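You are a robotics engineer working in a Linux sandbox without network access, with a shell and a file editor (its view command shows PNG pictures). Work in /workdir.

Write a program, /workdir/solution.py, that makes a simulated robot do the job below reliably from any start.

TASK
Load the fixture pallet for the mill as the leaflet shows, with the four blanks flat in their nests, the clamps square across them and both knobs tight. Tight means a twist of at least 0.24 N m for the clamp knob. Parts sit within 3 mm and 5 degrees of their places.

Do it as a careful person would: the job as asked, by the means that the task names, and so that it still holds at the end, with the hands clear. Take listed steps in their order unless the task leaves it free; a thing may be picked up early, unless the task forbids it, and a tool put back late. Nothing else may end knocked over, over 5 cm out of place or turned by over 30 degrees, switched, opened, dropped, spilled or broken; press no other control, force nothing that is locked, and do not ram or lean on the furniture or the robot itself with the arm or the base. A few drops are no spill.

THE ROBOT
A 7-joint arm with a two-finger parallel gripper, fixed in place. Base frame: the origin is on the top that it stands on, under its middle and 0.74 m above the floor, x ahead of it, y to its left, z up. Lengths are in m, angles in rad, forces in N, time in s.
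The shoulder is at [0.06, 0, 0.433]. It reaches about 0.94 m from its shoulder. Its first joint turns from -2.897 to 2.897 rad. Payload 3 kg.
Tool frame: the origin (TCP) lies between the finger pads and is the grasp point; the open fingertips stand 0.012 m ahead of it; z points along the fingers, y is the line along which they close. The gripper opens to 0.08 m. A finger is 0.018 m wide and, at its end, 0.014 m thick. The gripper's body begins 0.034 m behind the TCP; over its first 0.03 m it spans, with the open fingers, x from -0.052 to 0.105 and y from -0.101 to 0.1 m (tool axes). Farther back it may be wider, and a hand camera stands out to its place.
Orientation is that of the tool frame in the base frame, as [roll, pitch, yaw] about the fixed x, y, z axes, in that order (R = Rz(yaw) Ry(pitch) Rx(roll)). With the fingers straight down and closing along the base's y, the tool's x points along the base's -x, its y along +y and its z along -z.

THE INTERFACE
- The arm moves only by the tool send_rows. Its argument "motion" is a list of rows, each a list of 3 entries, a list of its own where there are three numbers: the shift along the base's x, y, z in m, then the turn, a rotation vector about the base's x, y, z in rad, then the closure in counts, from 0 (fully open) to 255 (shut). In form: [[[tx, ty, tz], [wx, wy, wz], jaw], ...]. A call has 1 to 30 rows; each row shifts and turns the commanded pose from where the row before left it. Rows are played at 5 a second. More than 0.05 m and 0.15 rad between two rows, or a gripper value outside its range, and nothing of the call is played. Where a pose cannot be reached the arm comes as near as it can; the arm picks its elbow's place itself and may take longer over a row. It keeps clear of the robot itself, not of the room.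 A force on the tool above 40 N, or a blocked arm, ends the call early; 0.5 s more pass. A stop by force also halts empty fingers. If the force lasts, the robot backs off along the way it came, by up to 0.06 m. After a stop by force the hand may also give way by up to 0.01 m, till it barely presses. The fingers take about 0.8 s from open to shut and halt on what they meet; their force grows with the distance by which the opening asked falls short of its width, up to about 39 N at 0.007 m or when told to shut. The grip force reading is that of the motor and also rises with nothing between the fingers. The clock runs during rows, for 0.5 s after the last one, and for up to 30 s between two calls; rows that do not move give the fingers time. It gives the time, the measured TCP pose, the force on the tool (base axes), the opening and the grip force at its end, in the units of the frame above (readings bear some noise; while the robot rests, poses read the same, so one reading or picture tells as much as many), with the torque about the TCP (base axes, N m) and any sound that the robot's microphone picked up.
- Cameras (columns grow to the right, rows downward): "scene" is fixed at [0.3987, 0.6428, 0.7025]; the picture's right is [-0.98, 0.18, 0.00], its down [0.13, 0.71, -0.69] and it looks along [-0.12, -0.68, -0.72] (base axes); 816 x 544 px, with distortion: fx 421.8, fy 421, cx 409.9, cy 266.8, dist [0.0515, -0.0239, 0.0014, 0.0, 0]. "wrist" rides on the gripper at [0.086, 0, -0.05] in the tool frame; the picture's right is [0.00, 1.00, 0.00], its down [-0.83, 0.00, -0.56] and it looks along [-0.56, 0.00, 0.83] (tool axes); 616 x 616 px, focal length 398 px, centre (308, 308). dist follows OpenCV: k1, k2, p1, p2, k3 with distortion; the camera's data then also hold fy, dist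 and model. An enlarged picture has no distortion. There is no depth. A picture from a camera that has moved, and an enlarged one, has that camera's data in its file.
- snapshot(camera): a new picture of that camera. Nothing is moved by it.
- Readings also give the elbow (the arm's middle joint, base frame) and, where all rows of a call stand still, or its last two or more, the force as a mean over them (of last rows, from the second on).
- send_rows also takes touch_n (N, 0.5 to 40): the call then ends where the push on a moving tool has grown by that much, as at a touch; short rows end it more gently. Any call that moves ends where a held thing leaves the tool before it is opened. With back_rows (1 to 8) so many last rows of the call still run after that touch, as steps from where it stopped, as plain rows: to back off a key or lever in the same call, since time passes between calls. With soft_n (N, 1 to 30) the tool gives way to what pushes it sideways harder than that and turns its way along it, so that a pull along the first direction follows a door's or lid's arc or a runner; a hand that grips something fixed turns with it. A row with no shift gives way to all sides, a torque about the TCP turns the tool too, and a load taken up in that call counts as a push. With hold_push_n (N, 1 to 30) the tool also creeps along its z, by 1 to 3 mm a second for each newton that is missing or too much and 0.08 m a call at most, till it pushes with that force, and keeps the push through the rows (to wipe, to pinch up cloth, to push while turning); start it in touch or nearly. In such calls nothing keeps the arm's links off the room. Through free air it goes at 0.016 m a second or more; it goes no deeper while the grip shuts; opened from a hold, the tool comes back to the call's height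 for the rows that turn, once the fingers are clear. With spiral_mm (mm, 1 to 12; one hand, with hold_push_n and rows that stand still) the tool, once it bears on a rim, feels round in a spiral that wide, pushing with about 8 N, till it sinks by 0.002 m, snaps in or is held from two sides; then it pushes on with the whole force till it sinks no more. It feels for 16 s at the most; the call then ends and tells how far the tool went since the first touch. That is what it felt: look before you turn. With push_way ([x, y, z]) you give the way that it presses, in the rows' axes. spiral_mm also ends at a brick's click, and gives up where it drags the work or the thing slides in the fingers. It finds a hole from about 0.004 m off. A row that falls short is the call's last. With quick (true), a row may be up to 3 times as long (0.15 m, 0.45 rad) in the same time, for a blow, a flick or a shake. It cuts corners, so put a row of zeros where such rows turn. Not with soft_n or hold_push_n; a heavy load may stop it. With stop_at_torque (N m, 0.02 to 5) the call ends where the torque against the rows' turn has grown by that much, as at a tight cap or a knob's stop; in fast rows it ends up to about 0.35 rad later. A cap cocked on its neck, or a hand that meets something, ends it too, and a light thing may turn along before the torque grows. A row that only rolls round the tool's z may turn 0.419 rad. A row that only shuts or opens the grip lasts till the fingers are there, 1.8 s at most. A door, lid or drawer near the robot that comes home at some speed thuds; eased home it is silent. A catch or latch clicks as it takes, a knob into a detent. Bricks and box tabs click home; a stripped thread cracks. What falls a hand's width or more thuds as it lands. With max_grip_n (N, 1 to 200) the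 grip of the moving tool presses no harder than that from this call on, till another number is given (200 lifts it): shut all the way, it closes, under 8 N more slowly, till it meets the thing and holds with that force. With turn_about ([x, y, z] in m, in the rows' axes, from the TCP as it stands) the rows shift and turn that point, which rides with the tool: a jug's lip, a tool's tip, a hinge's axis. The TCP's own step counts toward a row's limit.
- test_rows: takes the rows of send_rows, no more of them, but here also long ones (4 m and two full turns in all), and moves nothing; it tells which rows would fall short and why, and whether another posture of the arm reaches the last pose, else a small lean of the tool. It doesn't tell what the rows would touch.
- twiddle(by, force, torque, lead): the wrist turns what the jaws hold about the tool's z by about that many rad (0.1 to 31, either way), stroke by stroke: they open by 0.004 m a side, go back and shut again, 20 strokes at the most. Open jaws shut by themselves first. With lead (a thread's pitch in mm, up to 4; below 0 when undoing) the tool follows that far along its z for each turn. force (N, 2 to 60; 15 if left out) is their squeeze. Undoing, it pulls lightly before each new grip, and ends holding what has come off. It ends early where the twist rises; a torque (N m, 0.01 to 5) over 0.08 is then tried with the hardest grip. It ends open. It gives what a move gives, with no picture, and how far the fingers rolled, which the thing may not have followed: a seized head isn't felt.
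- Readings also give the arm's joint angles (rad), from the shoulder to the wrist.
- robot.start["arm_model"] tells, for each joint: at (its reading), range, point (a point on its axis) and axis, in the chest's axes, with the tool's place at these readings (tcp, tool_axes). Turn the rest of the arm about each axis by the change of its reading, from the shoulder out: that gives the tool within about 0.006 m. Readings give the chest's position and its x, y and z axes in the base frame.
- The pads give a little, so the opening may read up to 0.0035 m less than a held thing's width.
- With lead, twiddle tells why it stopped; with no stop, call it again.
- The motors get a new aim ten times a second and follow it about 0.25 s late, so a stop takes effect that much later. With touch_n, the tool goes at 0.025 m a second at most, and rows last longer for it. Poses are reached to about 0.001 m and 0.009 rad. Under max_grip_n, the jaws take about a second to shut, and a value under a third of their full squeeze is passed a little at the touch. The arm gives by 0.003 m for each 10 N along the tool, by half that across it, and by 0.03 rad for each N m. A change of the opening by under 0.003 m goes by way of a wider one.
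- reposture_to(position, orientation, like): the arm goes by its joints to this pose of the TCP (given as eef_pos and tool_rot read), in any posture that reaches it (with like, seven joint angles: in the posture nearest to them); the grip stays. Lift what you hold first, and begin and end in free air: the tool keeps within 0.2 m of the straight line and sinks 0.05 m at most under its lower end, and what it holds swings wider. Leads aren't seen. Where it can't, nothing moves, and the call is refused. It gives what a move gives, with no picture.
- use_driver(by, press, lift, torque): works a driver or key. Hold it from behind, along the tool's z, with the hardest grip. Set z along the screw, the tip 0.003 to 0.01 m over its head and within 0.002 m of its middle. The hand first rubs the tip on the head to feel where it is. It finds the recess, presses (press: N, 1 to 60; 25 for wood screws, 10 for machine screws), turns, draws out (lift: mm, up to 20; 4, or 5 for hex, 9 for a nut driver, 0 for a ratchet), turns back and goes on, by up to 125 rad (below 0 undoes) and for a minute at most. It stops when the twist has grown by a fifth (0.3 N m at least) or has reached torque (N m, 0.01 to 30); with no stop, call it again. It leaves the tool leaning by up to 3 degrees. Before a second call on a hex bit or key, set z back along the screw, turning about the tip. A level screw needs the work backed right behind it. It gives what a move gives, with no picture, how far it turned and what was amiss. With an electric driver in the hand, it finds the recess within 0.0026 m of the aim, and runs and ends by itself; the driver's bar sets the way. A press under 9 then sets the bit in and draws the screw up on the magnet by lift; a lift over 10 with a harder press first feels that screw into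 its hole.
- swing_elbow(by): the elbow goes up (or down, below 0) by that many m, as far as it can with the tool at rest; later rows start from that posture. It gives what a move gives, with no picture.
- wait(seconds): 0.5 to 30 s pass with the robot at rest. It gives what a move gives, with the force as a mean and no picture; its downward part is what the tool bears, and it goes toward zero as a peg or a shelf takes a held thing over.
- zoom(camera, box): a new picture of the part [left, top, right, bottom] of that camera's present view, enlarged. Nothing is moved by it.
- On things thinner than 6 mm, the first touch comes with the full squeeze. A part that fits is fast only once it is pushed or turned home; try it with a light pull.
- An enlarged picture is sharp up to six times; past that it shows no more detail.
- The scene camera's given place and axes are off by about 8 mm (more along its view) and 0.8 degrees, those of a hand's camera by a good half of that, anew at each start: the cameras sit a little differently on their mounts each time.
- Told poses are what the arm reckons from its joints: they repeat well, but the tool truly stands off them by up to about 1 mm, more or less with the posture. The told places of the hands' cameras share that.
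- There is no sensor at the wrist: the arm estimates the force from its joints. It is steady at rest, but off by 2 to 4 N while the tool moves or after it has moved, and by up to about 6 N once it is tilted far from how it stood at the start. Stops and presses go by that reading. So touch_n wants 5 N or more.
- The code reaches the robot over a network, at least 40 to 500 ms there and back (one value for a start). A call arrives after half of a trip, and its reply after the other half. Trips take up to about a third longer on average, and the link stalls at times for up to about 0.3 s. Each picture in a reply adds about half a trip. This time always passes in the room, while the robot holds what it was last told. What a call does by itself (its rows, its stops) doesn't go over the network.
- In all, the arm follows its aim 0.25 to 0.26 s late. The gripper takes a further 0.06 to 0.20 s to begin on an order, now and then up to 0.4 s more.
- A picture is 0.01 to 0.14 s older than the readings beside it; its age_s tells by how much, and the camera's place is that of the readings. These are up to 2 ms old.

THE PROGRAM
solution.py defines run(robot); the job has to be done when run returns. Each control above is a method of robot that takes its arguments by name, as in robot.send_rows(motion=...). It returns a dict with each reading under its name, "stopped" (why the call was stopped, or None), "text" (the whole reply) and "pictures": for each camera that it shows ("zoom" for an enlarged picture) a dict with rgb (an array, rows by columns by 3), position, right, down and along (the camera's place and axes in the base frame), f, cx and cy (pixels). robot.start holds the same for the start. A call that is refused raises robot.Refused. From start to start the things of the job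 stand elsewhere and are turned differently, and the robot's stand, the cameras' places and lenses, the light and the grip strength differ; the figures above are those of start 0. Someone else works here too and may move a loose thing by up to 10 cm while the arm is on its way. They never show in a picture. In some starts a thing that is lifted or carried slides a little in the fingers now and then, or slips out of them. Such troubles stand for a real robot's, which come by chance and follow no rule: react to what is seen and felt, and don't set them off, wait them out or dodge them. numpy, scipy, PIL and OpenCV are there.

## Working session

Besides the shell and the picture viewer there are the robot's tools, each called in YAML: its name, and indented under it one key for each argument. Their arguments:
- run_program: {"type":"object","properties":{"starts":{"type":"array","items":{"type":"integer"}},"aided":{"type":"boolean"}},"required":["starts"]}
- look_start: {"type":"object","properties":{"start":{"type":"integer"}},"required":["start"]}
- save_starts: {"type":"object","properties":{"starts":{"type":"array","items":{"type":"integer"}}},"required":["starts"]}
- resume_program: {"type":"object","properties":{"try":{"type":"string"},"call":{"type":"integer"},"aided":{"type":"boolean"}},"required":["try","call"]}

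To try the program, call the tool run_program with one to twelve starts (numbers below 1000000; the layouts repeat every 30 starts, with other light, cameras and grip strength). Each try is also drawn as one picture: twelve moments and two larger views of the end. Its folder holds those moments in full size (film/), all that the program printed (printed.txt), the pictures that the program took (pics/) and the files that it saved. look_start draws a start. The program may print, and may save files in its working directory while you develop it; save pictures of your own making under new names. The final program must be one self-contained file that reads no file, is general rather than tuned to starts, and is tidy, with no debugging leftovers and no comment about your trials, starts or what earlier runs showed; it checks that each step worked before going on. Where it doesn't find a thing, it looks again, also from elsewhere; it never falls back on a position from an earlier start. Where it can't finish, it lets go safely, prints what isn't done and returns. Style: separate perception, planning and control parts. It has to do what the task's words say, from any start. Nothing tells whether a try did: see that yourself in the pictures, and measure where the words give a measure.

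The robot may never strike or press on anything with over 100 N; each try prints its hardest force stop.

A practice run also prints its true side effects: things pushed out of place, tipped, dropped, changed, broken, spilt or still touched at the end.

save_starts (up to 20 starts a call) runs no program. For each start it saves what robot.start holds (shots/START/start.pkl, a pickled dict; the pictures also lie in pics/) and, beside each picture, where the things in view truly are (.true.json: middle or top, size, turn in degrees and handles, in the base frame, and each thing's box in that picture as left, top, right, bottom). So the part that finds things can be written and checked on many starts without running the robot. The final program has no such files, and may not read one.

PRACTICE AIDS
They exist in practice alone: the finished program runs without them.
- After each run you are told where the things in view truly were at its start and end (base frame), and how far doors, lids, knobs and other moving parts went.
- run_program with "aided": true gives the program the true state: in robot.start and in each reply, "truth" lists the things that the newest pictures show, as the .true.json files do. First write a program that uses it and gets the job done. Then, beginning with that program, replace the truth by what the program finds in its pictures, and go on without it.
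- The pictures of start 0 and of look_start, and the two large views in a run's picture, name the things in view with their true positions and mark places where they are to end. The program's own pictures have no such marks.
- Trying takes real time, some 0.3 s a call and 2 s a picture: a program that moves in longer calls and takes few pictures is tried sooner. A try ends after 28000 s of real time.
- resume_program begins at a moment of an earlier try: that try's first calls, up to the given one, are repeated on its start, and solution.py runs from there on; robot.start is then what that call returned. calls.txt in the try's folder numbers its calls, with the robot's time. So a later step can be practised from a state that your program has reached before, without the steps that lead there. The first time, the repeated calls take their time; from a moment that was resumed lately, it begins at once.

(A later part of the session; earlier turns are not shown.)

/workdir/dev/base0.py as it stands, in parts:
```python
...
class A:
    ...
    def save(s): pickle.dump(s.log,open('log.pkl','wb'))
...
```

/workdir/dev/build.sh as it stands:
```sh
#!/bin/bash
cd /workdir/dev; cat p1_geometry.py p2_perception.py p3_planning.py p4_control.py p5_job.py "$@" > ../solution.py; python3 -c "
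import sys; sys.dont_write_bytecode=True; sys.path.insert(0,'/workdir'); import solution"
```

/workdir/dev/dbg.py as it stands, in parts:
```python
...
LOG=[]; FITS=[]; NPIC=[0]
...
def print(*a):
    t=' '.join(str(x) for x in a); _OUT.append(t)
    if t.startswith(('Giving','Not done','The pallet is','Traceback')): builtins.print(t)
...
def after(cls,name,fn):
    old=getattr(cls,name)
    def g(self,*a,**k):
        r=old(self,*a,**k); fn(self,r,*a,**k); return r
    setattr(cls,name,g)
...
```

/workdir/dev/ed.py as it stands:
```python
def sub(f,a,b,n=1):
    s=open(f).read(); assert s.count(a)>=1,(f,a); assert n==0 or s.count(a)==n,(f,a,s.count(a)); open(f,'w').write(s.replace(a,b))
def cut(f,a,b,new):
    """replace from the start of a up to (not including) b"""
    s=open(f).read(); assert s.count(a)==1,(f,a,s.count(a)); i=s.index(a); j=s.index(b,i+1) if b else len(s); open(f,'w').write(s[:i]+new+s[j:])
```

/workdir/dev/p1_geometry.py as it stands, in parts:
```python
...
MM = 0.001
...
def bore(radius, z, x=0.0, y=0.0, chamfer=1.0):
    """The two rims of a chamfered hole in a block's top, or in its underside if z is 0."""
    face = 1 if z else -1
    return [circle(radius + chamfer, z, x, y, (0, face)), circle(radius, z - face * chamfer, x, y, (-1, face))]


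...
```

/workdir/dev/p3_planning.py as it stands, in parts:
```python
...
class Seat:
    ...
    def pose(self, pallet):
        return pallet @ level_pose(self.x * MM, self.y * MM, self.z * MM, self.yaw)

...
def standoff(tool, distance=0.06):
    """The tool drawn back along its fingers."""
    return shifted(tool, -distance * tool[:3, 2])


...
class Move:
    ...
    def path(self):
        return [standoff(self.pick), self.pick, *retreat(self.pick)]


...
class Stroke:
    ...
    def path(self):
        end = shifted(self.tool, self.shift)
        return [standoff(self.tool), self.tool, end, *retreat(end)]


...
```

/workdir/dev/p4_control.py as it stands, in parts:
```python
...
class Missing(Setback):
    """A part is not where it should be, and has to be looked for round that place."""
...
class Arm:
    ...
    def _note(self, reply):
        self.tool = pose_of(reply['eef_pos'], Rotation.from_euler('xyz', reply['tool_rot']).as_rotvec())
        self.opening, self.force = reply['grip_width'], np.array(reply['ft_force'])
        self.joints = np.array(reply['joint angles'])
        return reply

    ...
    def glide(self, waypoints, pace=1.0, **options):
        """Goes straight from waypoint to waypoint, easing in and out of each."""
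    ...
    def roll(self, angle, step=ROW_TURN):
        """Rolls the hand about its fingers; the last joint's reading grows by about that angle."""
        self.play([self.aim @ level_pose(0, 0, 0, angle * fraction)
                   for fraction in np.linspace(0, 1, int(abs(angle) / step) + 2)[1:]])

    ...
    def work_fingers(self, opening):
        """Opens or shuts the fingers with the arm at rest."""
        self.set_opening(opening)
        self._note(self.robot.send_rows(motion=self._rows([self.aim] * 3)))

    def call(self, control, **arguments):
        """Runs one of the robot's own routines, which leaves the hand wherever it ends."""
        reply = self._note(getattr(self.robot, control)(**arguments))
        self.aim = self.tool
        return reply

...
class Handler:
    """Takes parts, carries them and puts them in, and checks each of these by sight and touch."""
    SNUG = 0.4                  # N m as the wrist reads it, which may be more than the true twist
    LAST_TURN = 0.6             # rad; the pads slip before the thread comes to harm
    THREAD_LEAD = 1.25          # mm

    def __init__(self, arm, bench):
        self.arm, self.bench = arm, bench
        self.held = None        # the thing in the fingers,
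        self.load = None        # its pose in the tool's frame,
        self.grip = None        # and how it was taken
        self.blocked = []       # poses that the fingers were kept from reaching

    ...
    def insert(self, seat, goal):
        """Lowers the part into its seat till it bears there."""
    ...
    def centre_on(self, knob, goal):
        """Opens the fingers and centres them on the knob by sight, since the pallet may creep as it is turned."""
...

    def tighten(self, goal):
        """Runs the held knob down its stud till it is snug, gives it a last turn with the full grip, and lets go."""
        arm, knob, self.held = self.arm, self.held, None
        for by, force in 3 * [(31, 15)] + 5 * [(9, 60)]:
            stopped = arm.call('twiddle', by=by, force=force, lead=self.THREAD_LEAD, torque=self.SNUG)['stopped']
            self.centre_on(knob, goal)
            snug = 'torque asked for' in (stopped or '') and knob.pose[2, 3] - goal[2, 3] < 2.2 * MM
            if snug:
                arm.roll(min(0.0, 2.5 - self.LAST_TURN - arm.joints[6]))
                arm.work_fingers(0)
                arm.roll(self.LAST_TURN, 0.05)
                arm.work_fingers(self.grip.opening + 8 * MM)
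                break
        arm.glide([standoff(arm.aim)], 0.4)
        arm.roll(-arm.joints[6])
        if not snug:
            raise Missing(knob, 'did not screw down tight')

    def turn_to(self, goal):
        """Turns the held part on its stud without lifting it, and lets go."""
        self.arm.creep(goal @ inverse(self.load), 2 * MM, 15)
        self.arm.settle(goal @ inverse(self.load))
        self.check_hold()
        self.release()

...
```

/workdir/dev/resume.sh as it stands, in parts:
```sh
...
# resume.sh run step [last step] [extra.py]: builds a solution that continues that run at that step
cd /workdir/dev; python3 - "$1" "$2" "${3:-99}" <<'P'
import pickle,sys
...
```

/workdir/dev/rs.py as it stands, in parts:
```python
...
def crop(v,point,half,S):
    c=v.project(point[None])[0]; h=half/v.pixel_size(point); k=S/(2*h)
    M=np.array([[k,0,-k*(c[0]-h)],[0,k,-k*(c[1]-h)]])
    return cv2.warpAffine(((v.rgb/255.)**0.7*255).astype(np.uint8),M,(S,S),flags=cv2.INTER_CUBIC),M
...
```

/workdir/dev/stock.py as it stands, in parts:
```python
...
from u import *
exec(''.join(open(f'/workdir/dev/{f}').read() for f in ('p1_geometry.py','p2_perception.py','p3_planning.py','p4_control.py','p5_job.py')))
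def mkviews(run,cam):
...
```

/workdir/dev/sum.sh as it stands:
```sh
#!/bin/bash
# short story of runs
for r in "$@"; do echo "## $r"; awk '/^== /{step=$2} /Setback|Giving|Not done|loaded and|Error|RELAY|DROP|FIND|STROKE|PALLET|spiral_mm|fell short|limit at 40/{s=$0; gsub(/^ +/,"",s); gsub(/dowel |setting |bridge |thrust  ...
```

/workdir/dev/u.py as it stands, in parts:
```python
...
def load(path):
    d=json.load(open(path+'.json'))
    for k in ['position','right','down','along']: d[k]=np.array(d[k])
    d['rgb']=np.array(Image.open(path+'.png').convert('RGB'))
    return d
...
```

```bash
cd /workdir; cat > dev/twist.py <<'EOF'
import pickle,sys,numpy as np
for r in sys.argv[1:]:
    L=pickle.load(open(r+'/log.pkl','rb')); out=[]
    for i,f in enumerate(L):
        m=f['kw'].get('motion') if f['tag']=='send_rows' else None
        if m and m[0][2]==255 and len(m)>=10 and all(np.linalg.norm(x[0])<1e-6 for x in m) and 0.55<abs(sum(x[1][2] for x in m))<0.65:
            out.append('shut %.2f rolled %.2f open %.2f => %.2f (grip %.0f N)'%(L[i-1]['moment'][2],f['moment'][2],L[i+1]['moment'][2],f['moment'][2]-L[i+1]['moment'][2],f['finger_force']))
    print(r[-7:],' | '.join(out))
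EOF
python3 dev/twist.py runs/041_* runs/042_*
```

```text
start40 shut 0.29 rolled 0.80 open 0.23 => 0.57 (grip 25 N) | shut 0.06 rolled 0.55 open 0.07 => 0.48 (grip 25 N)
start41 shut -0.06 rolled 0.98 open 0.12 => 0.86 (grip 35 N) | shut 0.07 rolled 0.63 open 0.01 => 0.62 (grip 35 N)
start42 shut 0.29 rolled 0.63 open 0.16 => 0.47 (grip 29 N) | shut 0.09 rolled 0.67 open -0.03 => 0.70 (grip 29 N)
start43 shut 0.18 rolled 0.82 open -0.05 => 0.87 (grip 32 N) | shut -0.01 rolled 0.53 open -0.25 => 0.78 (grip 31 N)
start44 shut 0.06 rolled 0.29 open -0.08 => 0.37 (grip 25 N) | shut 0.09 rolled -0.04 open -0.11 => 0.07 (grip 25 N)
start45 shut 0.11 rolled 0.25 open -0.11 => 0.36 (grip 40 N) | shut -0.16 rolled 0.77 open -0.11 => 0.88 (grip 40 N)
start46 shut 0.07 rolled 0.78 open 0.19 => 0.59 (grip 24 N) | shut 0.06 rolled 0.44 open 0.13 => 0.31 (grip 26 N)
start47 shut -0.03 rolled 0.36 open 0.05 => 0.31 (grip 27 N) | shut -0.12 rolled 0.05 open 0.10 => -0.05 (grip 27 N)
start48 shut -0.33 rolled 0.27 open -0.08 => 0.35 (grip 34 N) | shut -0.03 rolled 0.08 open -0.19 => 0.27 (grip 34 N)
start49 shut -0.23 rolled 0.72 open 0.02 => 0.70 (grip 37 N) | shut 0.01 rolled 0.43 open -0.05 => 0.48 (grip 37 N)
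start60 shut 0.03 rolled 0.78 open 0.01 => 0.77 (grip 36 N) | shut -0.14 rolled 0.71 open 0.09 => 0.62 (grip 41 N)
start61 shut 0.08 rolled 0.77 open 0.07 => 0.70 (grip 35 N) | shut 0.18 rolled 0.15 open -0.02 => 0.17 (grip 34 N)
```

```bash
cd /workdir; cat > dev/twist2.py <<'EOF'
import pickle,sys,numpy as np
for r in sys.argv[1:]:
    L=pickle.load(open(r+'/log.pkl','rb'))
    for i,f in enumerate(L):
        m=f['kw'].get('motion') if f['tag']=='send_rows' else None
        if m and m[0][2]==255 and len(m)>=10 and all(np.linalg.norm(x[0])<1e-6 for x in m) and 0.55<abs(sum(x[1][2] for x in m))<0.65:
            print(r[-7:])
            for g in L[i-2:i+2]:
                if 'eef_pos' in g: print('  ',g['n'],np.round(np.array(g['eef_pos'])*1000,1),'yaw %.1f'%np.degrees(g['tool_rot'][2]),'w%.1f'%(g['grip_width']*1000),'F',g['ft_force'],'M',g['moment'],g['finger_force'],g['stopped'])
EOF
python3 dev/twist2.py runs/041_start44 runs/042_start47 runs/042_start61 runs/041_start41; grep -A14 "^== 16" runs/042_start47/dbg.txt | cut -c1-200; tail -12 runs/042_start47/dbg.txt | cut -c1-200
```

```text
start44
   452 [621.7 182.6  87.7] yaw -105.2 w54.1 F [1.4, 0.9, 0.3] M [0.03, 0.18, -0.02] 0.0 None
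   453 [621.3 182.4  87.6] yaw -105.1 w33.9 F [1.2, 0.6, 1.5] M [0.17, 0.56, 0.06] 25.1 None
   454 [620.7 182.4  87.4] yaw -138.8 w35.4 F [0.0, 0.3, 1.1] M [-0.09, -0.04, 0.29] 24.9 None
   455 [620.9 182.4  87.5] yaw -139.4 w53.5 F [1.1, 0.6, 1.4] M [0.05, 0.0, -0.08] 0.0 None
start44
   493 [522.3  85.1  87.7] yaw -118.0 w53.0 F [1.3, -0.6, 1.8] M [0.0, 0.3, -0.01] 0.1 None
   494 [522.6  84.9  87.8] yaw -118.0 w34.5 F [2.4, 0.2, 2.9] M [0.13, 0.64, 0.09] 25.1 None
   495 [522.6  85.2  87.7] yaw -152.3 w34.1 F [2.0, -0.1, 0.5] M [-0.21, -0.05, -0.04] 25.4 None
   496 [522.6  85.2  87.7] yaw -152.4 w52.8 F [1.2, -0.7, 0.6] M [0.18, 0.2, -0.11] 0.0 None
start47
   385 [622.  183.8  88.7] yaw 165.1 w52.8 F [-0.4, 1.2, 0.4] M [0.08, -0.08, 0.07] 0.1 None
   386 [622.  183.3  88.8] yaw 165.0 w33.9 F [-0.4, 0.2, 2.1] M [0.02, 0.18, -0.03] 26.6 None
   387 [621.7 183.4  88.8] yaw 131.4 w35.5 F [0.2, 3.1, 3.1] M [-0.35, 0.06, 0.36] 26.7 None
   388 [621.7 183.4  88.7] yaw 130.8 w53.4 F [-0.4, 2.3, 1.8] M [-0.24, -0.02, 0.05] 0.0 None
start47
   431 [520.9  87.4  88.3] yaw -154.7 w53.8 F [-0.1, 1.6, 1.6] M [-0.03, -0.07, 0.05] 0.0 None
   432 [520.9  86.5  88.5] yaw -154.9 w33.9 F [2.2, -1.9, 3.1] M [0.05, -0.03, -0.12] 26.8 None
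   433 [520.2  86.8  88.3] yaw 171.0 w34.2 F [-0.6, 0.4, 1.3] M [-0.03, -0.05, 0.05] 26.9 None
   434 [520.1  86.8  88.4] yaw 170.9 w53.1 F [-2.0, 0.6, 0.5] M [-0.06, -0.19, 0.1] 0.2 None
start61
   430 [621.1 183.7  88.1] yaw 101.4 w53.9 F [1.2, -1.3, -0.5] M [-0.16, -0.07, 0.0] 0.0 None
   431 [621.  183.7  88.1] yaw 101.4 w33.8 F [4.9, -0.1, 0.4] M [-0.3, 0.44, 0.08] 33.6 None
   432 [621.4 183.9  88.1] yaw 68.6 w34.3 F [4.8, -0.1, -0.1] M [-0.06, -0.2, 0.77] 34.6 None
   433 [621.4 183.8  88.1] yaw 68.4 w53.2 F [0.4, -0.5, -1.5] M [-0.19, -0.16, 0.07] 0.1 None
start61
   472 [523.3  85.6  88.5] yaw 102.1 w55.0 F [1.7, 0.9, -0.9] M [-0.16, 0.08, 0.18] 0.0 None
   473 [523.4  85.7  88.5] yaw 102.2 w34.9 F [3.5, 0.6, -0.9] M [-0.14, -0.41, 0.18] 34.5 None
   474 [523.3  85.6  88.5] yaw 68.0 w34.0 F [2.1, -2.1, -0.9] M [0.02, -0.1, 0.15] 34.4 None
   475 [523.3  85.7  88.5] yaw 67.9 w52.9 F [0.9, -0.8, -1.1] M [-0.02, -0.11, -0.02] 0.0 None
start41
   372 [621.2 182.8  89.1] yaw 161.7 w54.0 F [1.1, -1.1, 1.2] M [0.22, 0.23, 0.05] 0.0 None
   373 [621.5 183.1  88.7] yaw 161.8 w35.2 F [-0.4, -2.2, 1.1] M [0.42, 0.03, -0.06] 34.4 None
   374 [621.1 183.5  88.4] yaw 128.8 w33.8 F [-0.5, -0.1, 1.6] M [0.04, 0.07, 0.98] 35.2 None
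   375 [621.1 183.5  88.3] yaw 127.4 w53.0 F [-0.3, -1.3, 1.0] M [0.17, -0.06, 0.12] 0.1 None
start41
   413 [522.4  87.   88.9] yaw 130.1 w55.0 F [0.2, 0.1, 0.7] M [0.21, 0.03, 0.07] 0.0 None
   414 [522.5  86.7  89. ] yaw 130.1 w35.0 F [-1.1, -1.4, 0.8] M [0.43, -0.39, 0.07] 34.7 None
   415 [522.7  86.5  89. ] yaw 97.0 w33.8 F [-2.4, -0.9, 1.0] M [0.18, -0.3, 0.63] 35.3 None
   416 [522.7  86.5  88.9] yaw 95.8 w52.7 F [-0.4, -0.3, 0.8] M [0.16, 0.03, 0.01] 0.0 None
== 16 clamp knob -69.0 0 call 391 cpu 120
    fit #86 pallet d [0.2  0.12 0.  ] [ 0.   -0.   -0.05] s0.99 n388
  pick (324.0 -118.8 0.7; -30.0 lean 0.0) hold [ 0.  0. 19.] clamp knob turn -6 tilt 0 open 45 cost 0.1 put turn 5
    fit #88 clamp knob d [-0.61  1.58  0.  ] [0. 0. 0.] s0.68 n156
    fit #89 clamp knob d [-0.55  0.96 -0.  ] [-0.  0.  0.] s0.82 n132
    held w35.2 load [ 0.84  0.43 18.88] q [-0.56  0.64  0.22  2.84  0.39 -0.36 -0.23]
    fit #90 clamp knob d [ 0.11  0.01 -0.09] [-0.11  0.18 -0.  ] s0.81 n132
    fit #90 pallet d [ 0.05 -0.02 -0.  ] [-0.  0. -0.] s0.96 n153
      [411] t901 send_rows {'touch_n': 7} [524.3  85.9  95.1] F [0.1, 2.9, 1.0] M [-0.17, -0.1, 0.13] w35.2 ['stopped in row 8: touch']
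      [412] t968 twiddle {'by': 31, 'force': 15, 'lead': 1.25, 'torque': 0.4} [524.1  85.9  90.4] F [0.0, 3.8, 0.6] M [-0.4, -0.14, 0.17] w54.7 ['fingers rolled: 18.326', 'strokes: 7']
    fit #91 clamp knob d [ 0.62 -0.83 -4.05] [ 0. -0.  0.] s0.70 n146
      [416] t1034 twiddle {'by': 31, 'force': 15, 'lead': 1.25, 'torque': 0.4} [523.9  86.1  85.8] F [-0.5, 2.9, 1.7] M [-0.17, -0.02, 0.18] w54.7 ['fingers rolled: 15.708', 'strokes: 6']
    fit #92 clamp knob d [-0.19  0.16 -3.34] [ 0. -0. -0.] s0.63 n146
      [420] t1107 twiddle {'by': 31, 'force': 15, 'lead': 1.25, 'torque': 0.4} [521.3  86.7  94.2] F [0.1, 2.2, 1.0] M [-0.06, -0.1, 0.02] w54.4 ['fingers rolled: 15.708', 'strokes: 6']
    fit #93 clamp knob d [-2.2   1.47 -0.51] [ 0. -0. -0.] s0.76 n148
      [416] t1034 twiddle {'by': 31, 'force': 15, 'lead': 1.25, 'torque': 0.4} [523.9  86.1  85.8] F [-0.5, 2.9, 1.7] M [-0.17, -0.02, 0.18] w54.7 ['fingers rolled: 15.708', 'strokes: 6']
    fit #92 clamp knob d [-0.19  0.16 -3.34] [ 0. -0. -0.] s0.63 n146
      [420] t1107 twiddle {'by': 31, 'force': 15, 'lead': 1.25, 'torque': 0.4} [521.3  86.7  94.2] F [0.1, 2.2, 1.0] M [-0.06, -0.1, 0.02] w54.4 ['fingers rolled: 15.708', 'strokes: 6']
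    fit #93 clamp knob d [-2.2   1.47 -0.51] [ 0. -0. -0.] s0.76 n148
      [424] t1133 twiddle {'by': 9, 'force': 60, 'lead': 1.25, 'torque': 0.4} [521.   86.7  88.5] F [-0.8, 2.0, 0.9] M [-0.22, -0.18, 0.07] w53.8 ['fingers rolled: 0.192', 'strokes: 2', 'stopped: the 
    fit #94 clamp knob d [-0.81  0.74  0.39] [-0. -0. -0.] s0.83 n146
    fit #95 clamp knob d [-2.96  2.05  0.  ] [-0.  0. -0.] s0.61 n156
    fit #96 pallet d [-1.2   1.53  0.  ] [-0.   -0.   -0.96] s0.98 n396
  PALLET moved to (571.0 135.0 0.7; 44.1 lean 0.0)
    fit #95 clamp knob d [-0.62  0.3   0.  ] [-0.  0. -0.] s0.61 n156
The pallet is loaded and both knobs are tight.
END cpu 124
```

```bash
cd /workdir/dev; cat resume.sh; cat > /tmp/e.py <<'EOF'
import sys; sys.path.insert(0,'/workdir/dev')
from ed import *
c='p4_control.py'
sub(c,"""        self.opening, self.force = reply['grip_width'], np.array(reply['ft_force'])
""","""        self.opening, self.twist = reply['grip_width'], reply['moment'][2]
""")
sub(c,"""    SNUG = 0.4                  # N m as the wrist reads it, which may be more than the true twist
    LAST_TURN = 0.6             # rad; the pads slip before the thread comes to harm
""","""    SNUG = 0.4                  # N m as the moving wrist reads it, which may be more than the true twist
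    TIGHT = 0.24 + 0.11         # N m as the resting wrist reads it, with a margin for its error
    LAST_TURN = 0.6             # rad; the pads slip before the thread comes to harm
""")
cut(c,"    def tighten(self, goal):","    def turn_to(self, goal):",'''    def last_turn(self):
        """Turns the knob with the full grip, and opens the fingers. Returns the greatest twist that the knob bore."""
        arm, twists = self.arm, []
        arm.roll(min(0.0, 2.5 - self.LAST_TURN - arm.joints[6]))
        arm.work_fingers(0)
        for _ in range(6):
            arm.roll(self.LAST_TURN / 6, 0.04)
            twists.append(arm.twist)
        arm.work_fingers(self.grip.opening + 8 * MM)
        return max(twists) - arm.twist

    def tighten(self, goal):
        """Runs the held knob down its stud till it is snug, turns it tight, and lets go."""
        arm, knob, self.held = self.arm, self.held, None
        for by, force in 3 * [(31, 15)] + 5 * [(9, 60)]:
            stopped = arm.call('twiddle', by=by, force=force, lead=self.THREAD_LEAD, torque=self.SNUG)['stopped']
            self.centre_on(knob, goal)
            snug = 'torque asked for' in (stopped or '') and knob.pose[2, 3] - goal[2, 3] < 2.2 * MM
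            tight = snug and self.last_turn() > self.TIGHT
            if tight:
                break
        arm.glide([standoff(arm.aim)], 0.4)
        arm.roll(-arm.joints[6])
        if not tight:
            raise Missing(knob, 'did not screw down tight')

''')
EOF
python3 /tmp/e.py; grep -n "\.force\b" p*.py dbg.py; cat >> dbg.py <<'EOF'
def _lt(s,r):
    print('  TWIST %.2f'%r,[(f['moment'][2],round(f['grip_width']*1000,1)) for f in LOG[-8:]],LOG[-2]['finger_force'])
after(Handler,'last_turn',_lt)
EOF
sed -i 's/|PALLET|/|PALLET|TWIST|/' sum.sh; ./resume.sh 041_start44 15
```

```text
#!/bin/bash
# resume.sh run step [last step] [extra.py]: builds a solution that continues that run at that step
cd /workdir/dev; python3 - "$1" "$2" "${3:-99}" <<'P'
import pickle,sys
st=pickle.load(open(f'/workdir/runs/{sys.argv[1]}/states.pkl','rb'))[int(sys.argv[2])]
open('/tmp/resume.py','w').write(f'\nRESUME=pickle.loads({pickle.dumps(st)!r})\nSTOP[0]={sys.argv[3]}\n'); print('call',st['call'])
P
./build.sh dbg.py /tmp/resume.py $4
call 418
```

resume_program:
  try: "041_start44"
  call: 418

```text
start 44: the program ran to its end; ended at 1106 s after 93 calls; force stops 0; side effects: none; picture: runs/043_start44/film.png
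truly, at the start (base frame, m): nest bar middle [0.398, -0.001, 0.009], turned -47.0 degrees; nest bar middle [0.381, -0.057, 0.009], turned 132.0 degrees; bar blank middle [0.739, 0.439, 0.018], turned -147.0 degrees; bar blank middle [0.774, 0.385, 0.018], turned -147.0 degrees; bar blank middle [0.809, 0.331, 0.018], turned -147.0 degrees; bar blank middle [0.844, 0.278, 0.018], turned -147.0 degrees; dowel pin middle [0.519, 0.354, 0.019], turned -137.0 degrees; dowel pin middle [0.489, 0.327, 0.019], turned -137.0 degrees; dowel pin middle [0.46, 0.3, 0.019], turned -137.0 degrees; dowel pin middle [0.43, 0.273, 0.019], turned -137.0 degrees; setting post middle [0.51, 0.272, 0.019], turned -106.0 degrees; bridge clamp middle [0.189, -0.021, 0.007], turned -172.0 degrees; thrust collar middle [0.366, 0.211, 0.005], turned -149.0 degrees; bridge clamp middle [0.278, -0.096, 0.007], turned -135.0 degrees; thrust collar middle [0.448, 0.184, 0.005], turned -138.0 degrees; clamp knob middle [0.341, -0.112, 0.011], turned -114.0 degrees
truly, at the end (base frame, m): nest bar middle [0.521, 0.186, 0.029], turned 45.0 degrees; nest bar middle [0.624, 0.083, 0.029], turned -135.0 degrees; bar blank middle [0.503, 0.066, 0.038], turned 135.0 degrees; bar blank middle [0.544, 0.107, 0.038], turned 135.0 degrees; bar blank middle [0.6, 0.163, 0.038], turned 135.0 degrees; bar blank middle [0.641, 0.204, 0.038], turned 135.0 degrees; dowel pin middle [0.613, 0.278, 0.02], turned -149.0 degrees; dowel pin middle [0.429, 0.094, 0.02], turned -166.0 degrees; dowel pin middle [0.715, 0.175, 0.02], turned -165.0 degrees; dowel pin middle [0.532, -0.009, 0.02], turned 166.0 degrees; setting post middle [0.572, 0.134, 0.031], turned -121.0 degrees; bridge clamp middle [0.524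, 0.086, 0.051], turned -135.0 degrees; thrust collar middle [0.622, 0.183, 0.063], turned -165.0 degrees; bridge clamp middle [0.622, 0.184, 0.051], turned -135.0 degrees; thrust collar middle [0.524, 0.086, 0.063], turned -93.0 degrees; clamp knob middle [0.523, 0.086, 0.079], turned -56.0 degrees
The pallet is loaded and both knobs are tight.
```

```bash
cd /workdir; grep "TWIST\|twiddle\|PALLET" runs/043_start44/dbg.txt | cut -c1-280; cd dev; ./resume.sh 042_start47 15
```

```text
      [22] t743 twiddle {'by': 31, 'force': 15, 'lead': 1.25, 'torque': 0.4} [621.8 183.2  91.3] F [1.3, -0.1, 0.1] M [-0.02, 0.1, -0.37] w54.6 ['fingers rolled: 17.977', 'strokes: 7']
      [26] t811 twiddle {'by': 31, 'force': 15, 'lead': 1.25, 'torque': 0.4} [621.6 183.2  84.6] F [0.4, -0.4, 0.4] M [0.11, 0.08, -0.06] w54.6 ['fingers rolled: 15.708', 'strokes: 6']
      [30] t861 twiddle {'by': 31, 'force': 15, 'lead': 1.25, 'torque': 0.4} [620.8 181.9  87.7] F [0.7, 0.4, 1.3] M [0.02, 0.12, -0.04] w53.9 ['fingers rolled: 3.892', 'strokes: 5', 'stopped: the twist at the wrist rose to the torque asked for']
  TWIST 0.51 [(-0.1, 33.9), (0.42, 33.9), (0.31, 33.9), (0.41, 34.1), (0.36, 34.8), (0.17, 35.2), (0.09, 35.4), (-0.09, 53.5)] 25.1
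      [67] t976 twiddle {'by': 31, 'force': 15, 'lead': 1.25, 'torque': 0.4} [523.6  86.   89.3] F [0.5, -0.8, 1.7] M [0.15, 0.17, -0.06] w53.7 ['fingers rolled: 18.326', 'strokes: 7']
      [72] t1044 twiddle {'by': 31, 'force': 15, 'lead': 1.25, 'torque': 0.4} [523.8  85.8  83. ] F [1.1, -0.2, 0.2] M [0.11, 0.25, -0.06] w53.5 ['fingers rolled: 15.708', 'strokes: 6']
      [77] t1083 twiddle {'by': 31, 'force': 15, 'lead': 1.25, 'torque': 0.4} [523.8  85.5  86.8] F [0.4, 0.4, 0.1] M [-0.07, 0.14, -0.05] w52.8 ['fingers rolled: 2.339', 'strokes: 4', 'stopped: the twist at the wrist rose to the torque asked for']
  TWIST 0.72 [(-0.04, 34.8), (-0.01, 34.1), (0.42, 33.9), (0.36, 33.9), (0.61, 33.9), (0.54, 34.3), (0.3, 35.0), (-0.11, 53.0)] 25.0
call 350
```

```bash
cd /workdir/dev; mkdir -p v7; cp p*.py v7/; ./build.sh; wc -l ../solution.py; grep -n "pickle\|open(\|dbg\|RESUME" ../solution.py | head; md5sum ../solution.py
```

```text
2150 ../solution.py
5fb9f020199b8cce219ae9be4c4fe9b2  ../solution.py
```

run_program:
  starts: [20,21,22,23,24]

```text
start 20: the program ran to its end; ended at 1298 s after 469 calls; force stops 0; side effects: none; picture: runs/044_start20/film.png
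truly, at the start (base frame, m): nest bar middle [0.404, 0.016, 0.009], turned -42.0 degrees; nest bar middle [0.4, -0.057, 0.009], turned 133.0 degrees; bar blank middle [0.625, 0.463, 0.018], turned -128.0 degrees; bar blank middle [0.676, 0.424, 0.018], turned -128.0 degrees; bar blank middle [0.726, 0.385, 0.018], turned -128.0 degrees; bar blank middle [0.776, 0.346, 0.018], turned -128.0 degrees; dowel pin middle [0.476, 0.326, 0.019], turned -129.0 degrees; dowel pin middle [0.45, 0.295, 0.019], turned -129.0 degrees; dowel pin middle [0.425, 0.264, 0.019], turned -129.0 degrees; dowel pin middle [0.4, 0.233, 0.019], turned -129.0 degrees; setting post middle [0.445, 0.2, 0.019], turned -142.0 degrees; bridge clamp middle [0.193, 0.09, 0.007], turned -167.0 degrees; thrust collar middle [0.361, 0.187, 0.005], turned -154.0 degrees; bridge clamp middle [0.233, -0.025, 0.007], turned -145.0 degrees; thrust collar middle [0.414, 0.16, 0.005], turned -121.0 degrees; clamp knob middle [0.323, -0.128, 0.011], turned -100.0 degrees
truly, at the end (base frame, m): nest bar middle [0.522, 0.186, 0.029], turned 45.0 degrees; nest bar middle [0.624, 0.083, 0.029], turned -135.0 degrees; bar blank middle [0.503, 0.065, 0.038], turned 135.0 degrees; bar blank middle [0.544, 0.107, 0.038], turned 135.0 degrees; bar blank middle [0.601, 0.163, 0.038], turned 135.0 degrees; bar blank middle [0.642, 0.204, 0.038], turned 135.0 degrees; dowel pin middle [0.716, 0.175, 0.02], turned -150.0 degrees; dowel pin middle [0.429, 0.094, 0.02], turned -151.0 degrees; dowel pin middle [0.613, 0.278, 0.02], turned -135.0 degrees; dowel pin middle [0.532, -0.009, 0.02], turned 165.0 degrees; setting post middle [0.572, 0.134, 0.031], turned -157.0 degrees; bridge clamp middle [0.622, 0.183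, 0.051], turned -135.0 degrees; thrust collar middle [0.622, 0.183, 0.063], turned -164.0 degrees; bridge clamp middle [0.524, 0.086, 0.051], turned -135.0 degrees; thrust collar middle [0.524, 0.086, 0.063], turned -107.0 degrees; clamp knob middle [0.524, 0.086, 0.079], turned -31.0 degrees
The pallet is loaded and both knobs are tight.

start 21: the program ran to its end; ended at 1047 s after 430 calls; force stops 0; side effects: none; picture: runs/044_start21/film.png
truly, at the start (base frame, m): nest bar middle [0.3, -0.287, 0.009], turned -95.0 degrees; nest bar middle [0.228, -0.317, 0.009], turned 94.0 degrees; bar blank middle [0.797, -0.132, 0.018], turned -170.0 degrees; bar blank middle [0.808, -0.195, 0.018], turned -170.0 degrees; bar blank middle [0.818, -0.258, 0.018], turned -170.0 degrees; bar blank middle [0.829, -0.321, 0.018], turned -170.0 degrees; dowel pin middle [0.642, -0.129, 0.019], turned -168.0 degrees; dowel pin middle [0.603, -0.137, 0.019], turned -168.0 degrees; dowel pin middle [0.564, -0.145, 0.019], turned -168.0 degrees; dowel pin middle [0.525, -0.153, 0.019], turned -168.0 degrees; setting post middle [0.467, -0.164, 0.019], turned 154.0 degrees; bridge clamp middle [0.2, -0.072, 0.007], turned 153.0 degrees; thrust collar middle [0.451, -0.102, 0.005], turned 165.0 degrees; bridge clamp middle [0.102, -0.26, 0.007], turned -173.0 degrees; thrust collar middle [0.363, -0.159, 0.005], turned 162.0 degrees; clamp knob middle [0.163, -0.317, 0.011], turned 166.0 degrees
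truly, at the end (base frame, m): nest bar middle [0.499, -0.237, 0.029], turned 0.0 degrees; nest bar middle [0.5, -0.382, 0.029], turned 180.0 degrees; bar blank middle [0.401, -0.309, 0.038], turned 90.0 degrees; bar blank middle [0.46, -0.31, 0.038], turned 90.0 degrees; bar blank middle [0.54, -0.309, 0.038], turned 90.0 degrees; bar blank middle [0.597, -0.309, 0.038], turned 90.0 degrees; dowel pin middle [0.37, -0.382, 0.02], turned 134.0 degrees; dowel pin middle [0.63, -0.382, 0.02], turned 178.0 degrees; dowel pin middle [0.37, -0.237, 0.02], turned 167.0 degrees; dowel pin middle [0.63, -0.237, 0.02], turned -169.0 degrees; setting post middle [0.5, -0.31, 0.031], turned 139.0 degrees; bridge clamp middle [0.431, -0.309, 0.051], turned -180.0 degrees; thrust collar middle [0.569, -0.31, 0.063], turned 150.0 degrees; bridge clamp middle [0.569, -0.31, 0.051], turned 180.0 degrees; clamp knob middle [0.569, -0.309, 0.079], turned -114.0 degrees; clamp knob middle [0.431, -0.309, 0.079], turned -141.0 degrees
The pallet is loaded and both knobs are tight.

start 22: the program ran to its end; ended at 1136 s after 464 calls; force stops 0; side effects: none; picture: runs/044_start22/film.png
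truly, at the start (base frame, m): nest bar middle [0.289, -0.231, 0.009], turned -91.0 degrees; nest bar middle [0.238, -0.288, 0.009], turned 89.0 degrees; bar blank middle [0.809, -0.212, 0.018], turned 172.0 degrees; bar blank middle [0.8, -0.275, 0.018], turned 172.0 degrees; bar blank middle [0.79, -0.338, 0.018], turned 172.0 degrees; bar blank middle [0.781, -0.401, 0.018], turned 172.0 degrees; dowel pin middle [0.562, -0.113, 0.019], turned 166.0 degrees; dowel pin middle [0.523, -0.104, 0.019], turned 166.0 degrees; dowel pin middle [0.485, -0.094, 0.019], turned 166.0 degrees; dowel pin middle [0.446, -0.084, 0.019], turned 166.0 degrees; setting post middle [0.549, -0.18, 0.019], turned 162.0 degrees; bridge clamp middle [0.169, -0.143, 0.007], turned -148.0 degrees; thrust collar middle [0.452, -0.175, 0.005], turned 162.0 degrees; bridge clamp middle [0.124, -0.234, 0.007], turned 171.0 degrees; thrust collar middle [0.373, -0.117, 0.005], turned -168.0 degrees; clamp knob middle [0.18, -0.288, 0.011], turned 168.0 degrees
truly, at the end (base frame, m): nest bar middle [0.5, -0.237, 0.029], turned 0.0 degrees; nest bar middle [0.499, -0.382, 0.029], turned 180.0 degrees; bar blank middle [0.402, -0.309, 0.038], turned 90.0 degrees; bar blank middle [0.46, -0.309, 0.038], turned 90.0 degrees; bar blank middle [0.539, -0.309, 0.038], turned 90.0 degrees; bar blank middle [0.598, -0.31, 0.038], turned 90.0 degrees; dowel pin middle [0.63, -0.383, 0.02], turned 150.0 degrees; dowel pin middle [0.37, -0.237, 0.02], turned 135.0 degrees; dowel pin middle [0.37, -0.382, 0.02], turned 101.0 degrees; setting post middle [0.5, -0.31, 0.031], turned 162.0 degrees; bridge clamp middle [0.432, -0.309, 0.051], turned -180.0 degrees; thrust collar middle [0.431, -0.31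, 0.063], turned -168.0 degrees; bridge clamp middle [0.569, -0.31, 0.051], turned 180.0 degrees; thrust collar middle [0.569, -0.31, 0.063], turned -173.0 degrees; clamp knob middle [0.431, -0.309, 0.079], turned -145.0 degrees; clamp knob middle [0.569, -0.31, 0.079], turned -91.0 degrees
Setback: the bridge clamp could not be reached by the fingers.
The pallet is loaded and both knobs are tight.

start 23: the program ran to its end; ended at 1214 s after 430 calls; force stops 0; side effects: none; picture: runs/044_start23/film.png
truly, at the start (base frame, m): nest bar middle [0.445, -0.023, 0.009], turned -46.0 degrees; nest bar middle [0.419, -0.096, 0.009], turned 136.0 degrees; bar blank middle [0.703, 0.494, 0.018], turned -157.0 degrees; bar blank middle [0.727, 0.435, 0.018], turned -157.0 degrees; bar blank middle [0.752, 0.376, 0.018], turned -157.0 degrees; bar blank middle [0.777, 0.317, 0.018], turned -157.0 degrees; dowel pin middle [0.469, 0.275, 0.019], turned -112.0 degrees; setting post middle [0.409, 0.243, 0.019], turned -152.0 degrees; bridge clamp middle [0.269, 0.085, 0.007], turned -135.0 degrees; thrust collar middle [0.425, 0.177, 0.005], turned -129.0 degrees; bridge clamp middle [0.226, -0.05, 0.007], turned -138.0 degrees; thrust collar middle [0.322, 0.135, 0.005], turned -167.0 degrees; clamp knob middle [0.279, -0.094, 0.011], turned -156.0 degrees; clamp knob middle [0.33, -0.176, 0.011], turned -105.0 degrees; fixture pallet middle [0.573, 0.134, 0.038], turned -135.0 degrees; leaflet middle [0.793, 0.006, 0.133], turned -125.0 degrees
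truly, at the end (base frame, m): nest bar middle [0.52, 0.187, 0.029], turned 44.0 degrees; nest bar middle [0.623, 0.082, 0.029], turned -136.0 degrees; bar blank middle [0.642, 0.203, 0.038], turned 135.0 degrees; bar blank middle [0.599, 0.163, 0.038], turned 135.0 degrees; bar blank middle [0.542, 0.107, 0.038], turned 134.0 degrees; bar blank middle [0.501, 0.066, 0.038], turned 134.0 degrees; dowel pin middle [0.715, 0.174, 0.02], turned -150.0 degrees; dowel pin middle [0.427, 0.095, 0.02], turned -137.0 degrees; dowel pin middle [0.613, 0.277, 0.02], turned -122.0 degrees; dowel pin middle [0.529, -0.008, 0.02], turned -169.0 degrees; setting post middle [0.572, 0.134, 0.031], turned -167.0 degrees; bridge clamp middle [0.621, 0.183, 0.051], turned -136.0 degrees; thrust collar middle [0.523, 0.086, 0.063], turned -105.0 degrees; bridge clamp middle [0.523, 0.087, 0.051], turned -135.0 degrees; thrust collar middle [0.621, 0.183, 0.063], turned 178.0 degrees; clamp knob middle [0.522, 0.086, 0.079], turned -112.0 degrees
The pallet is loaded and both knobs are tight.

start 24: the program ran to its end; ended at 1183 s after 456 calls; force stops 0; side effects: none; picture: runs/044_start24/film.png
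truly, at the start (base frame, m): nest bar middle [0.391, 0.048, 0.009], turned -44.0 degrees; nest bar middle [0.478, -0.146, 0.009], turned 135.0 degrees; bar blank middle [0.667, 0.432, 0.018], turned -125.0 degrees; bar blank middle [0.72, 0.396, 0.018], turned -125.0 degrees; bar blank middle [0.772, 0.36, 0.018], turned -125.0 degrees; bar blank middle [0.824, 0.323, 0.018], turned -125.0 degrees; dowel pin middle [0.565, 0.341, 0.019], turned -147.0 degrees; dowel pin middle [0.532, 0.319, 0.019], turned -147.0 degrees; dowel pin middle [0.498, 0.297, 0.019], turned -147.0 degrees; dowel pin middle [0.464, 0.276, 0.019], turned -147.0 degrees; setting post middle [0.433, 0.2, 0.019], turned -122.0 degrees; bridge clamp middle [0.268, 0.069, 0.007], turned -117.0 degrees; thrust collar middle [0.399, 0.161, 0.005], turned -139.0 degrees; bridge clamp middle [0.206, -0.035, 0.007], turned -137.0 degrees; thrust collar middle [0.411, 0.246, 0.005], turned -152.0 degrees; clamp knob middle [0.32, -0.143, 0.011], turned -131.0 degrees
truly, at the end (base frame, m): nest bar middle [0.521, 0.185, 0.029], turned 45.0 degrees; nest bar middle [0.624, 0.082, 0.029], turned -135.0 degrees; bar blank middle [0.503, 0.065, 0.038], turned 135.0 degrees; bar blank middle [0.544, 0.106, 0.038], turned 135.0 degrees; bar blank middle [0.6, 0.162, 0.038], turned 135.0 degrees; bar blank middle [0.642, 0.203, 0.038], turned 135.0 degrees; dowel pin middle [0.429, 0.094, 0.02], turned -165.0 degrees; dowel pin middle [0.614, 0.277, 0.02], turned -150.0 degrees; dowel pin middle [0.716, 0.174, 0.02], turned -167.0 degrees; dowel pin middle [0.531, -0.009, 0.02], turned 146.0 degrees; setting post middle [0.572, 0.134, 0.031], turned -137.0 degrees; bridge clamp middle [0.622,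 0.182, 0.051], turned -136.0 degrees; bridge clamp middle [0.524, 0.086, 0.051], turned -135.0 degrees; thrust collar middle [0.622, 0.183, 0.063], turned -167.0 degrees; clamp knob middle [0.523, 0.085, 0.079], turned -55.0 degrees; clamp knob middle [0.621, 0.182, 0.079], turned -80.0 degrees
Setback: the nest bar could not be reached by the fingers.
The pallet is loaded and both knobs are tight.
```

```bash
cd /workdir; ls runs/044_start20 ; ls runs/044_start20/pics | tail -4; cat > dev/ends.py <<'EOF'
import sys
from PIL import Image, ImageDraw
runs=sys.argv[2:]; W=400
im=Image.new('RGB',(W*3,W*((len(runs)+2)//3)))
for k,r in enumerate(runs):
    f=Image.open(r+'/film.png').convert('RGB').crop((760,600,1160,1000)); ImageDraw.Draw(f).text((4,4),r[-7:],fill='red'); im.paste(f,(k%3*W,k//3*W))
im.save(sys.argv[1])
EOF
python3 dev/ends.py /tmp/ends1.png runs/044_*
```

```text
calls.txt
film
film.png
pics
printed.txt
solution.py
503_wrist.json
503_wrist.png
518_wrist.json
518_wrist.png
```

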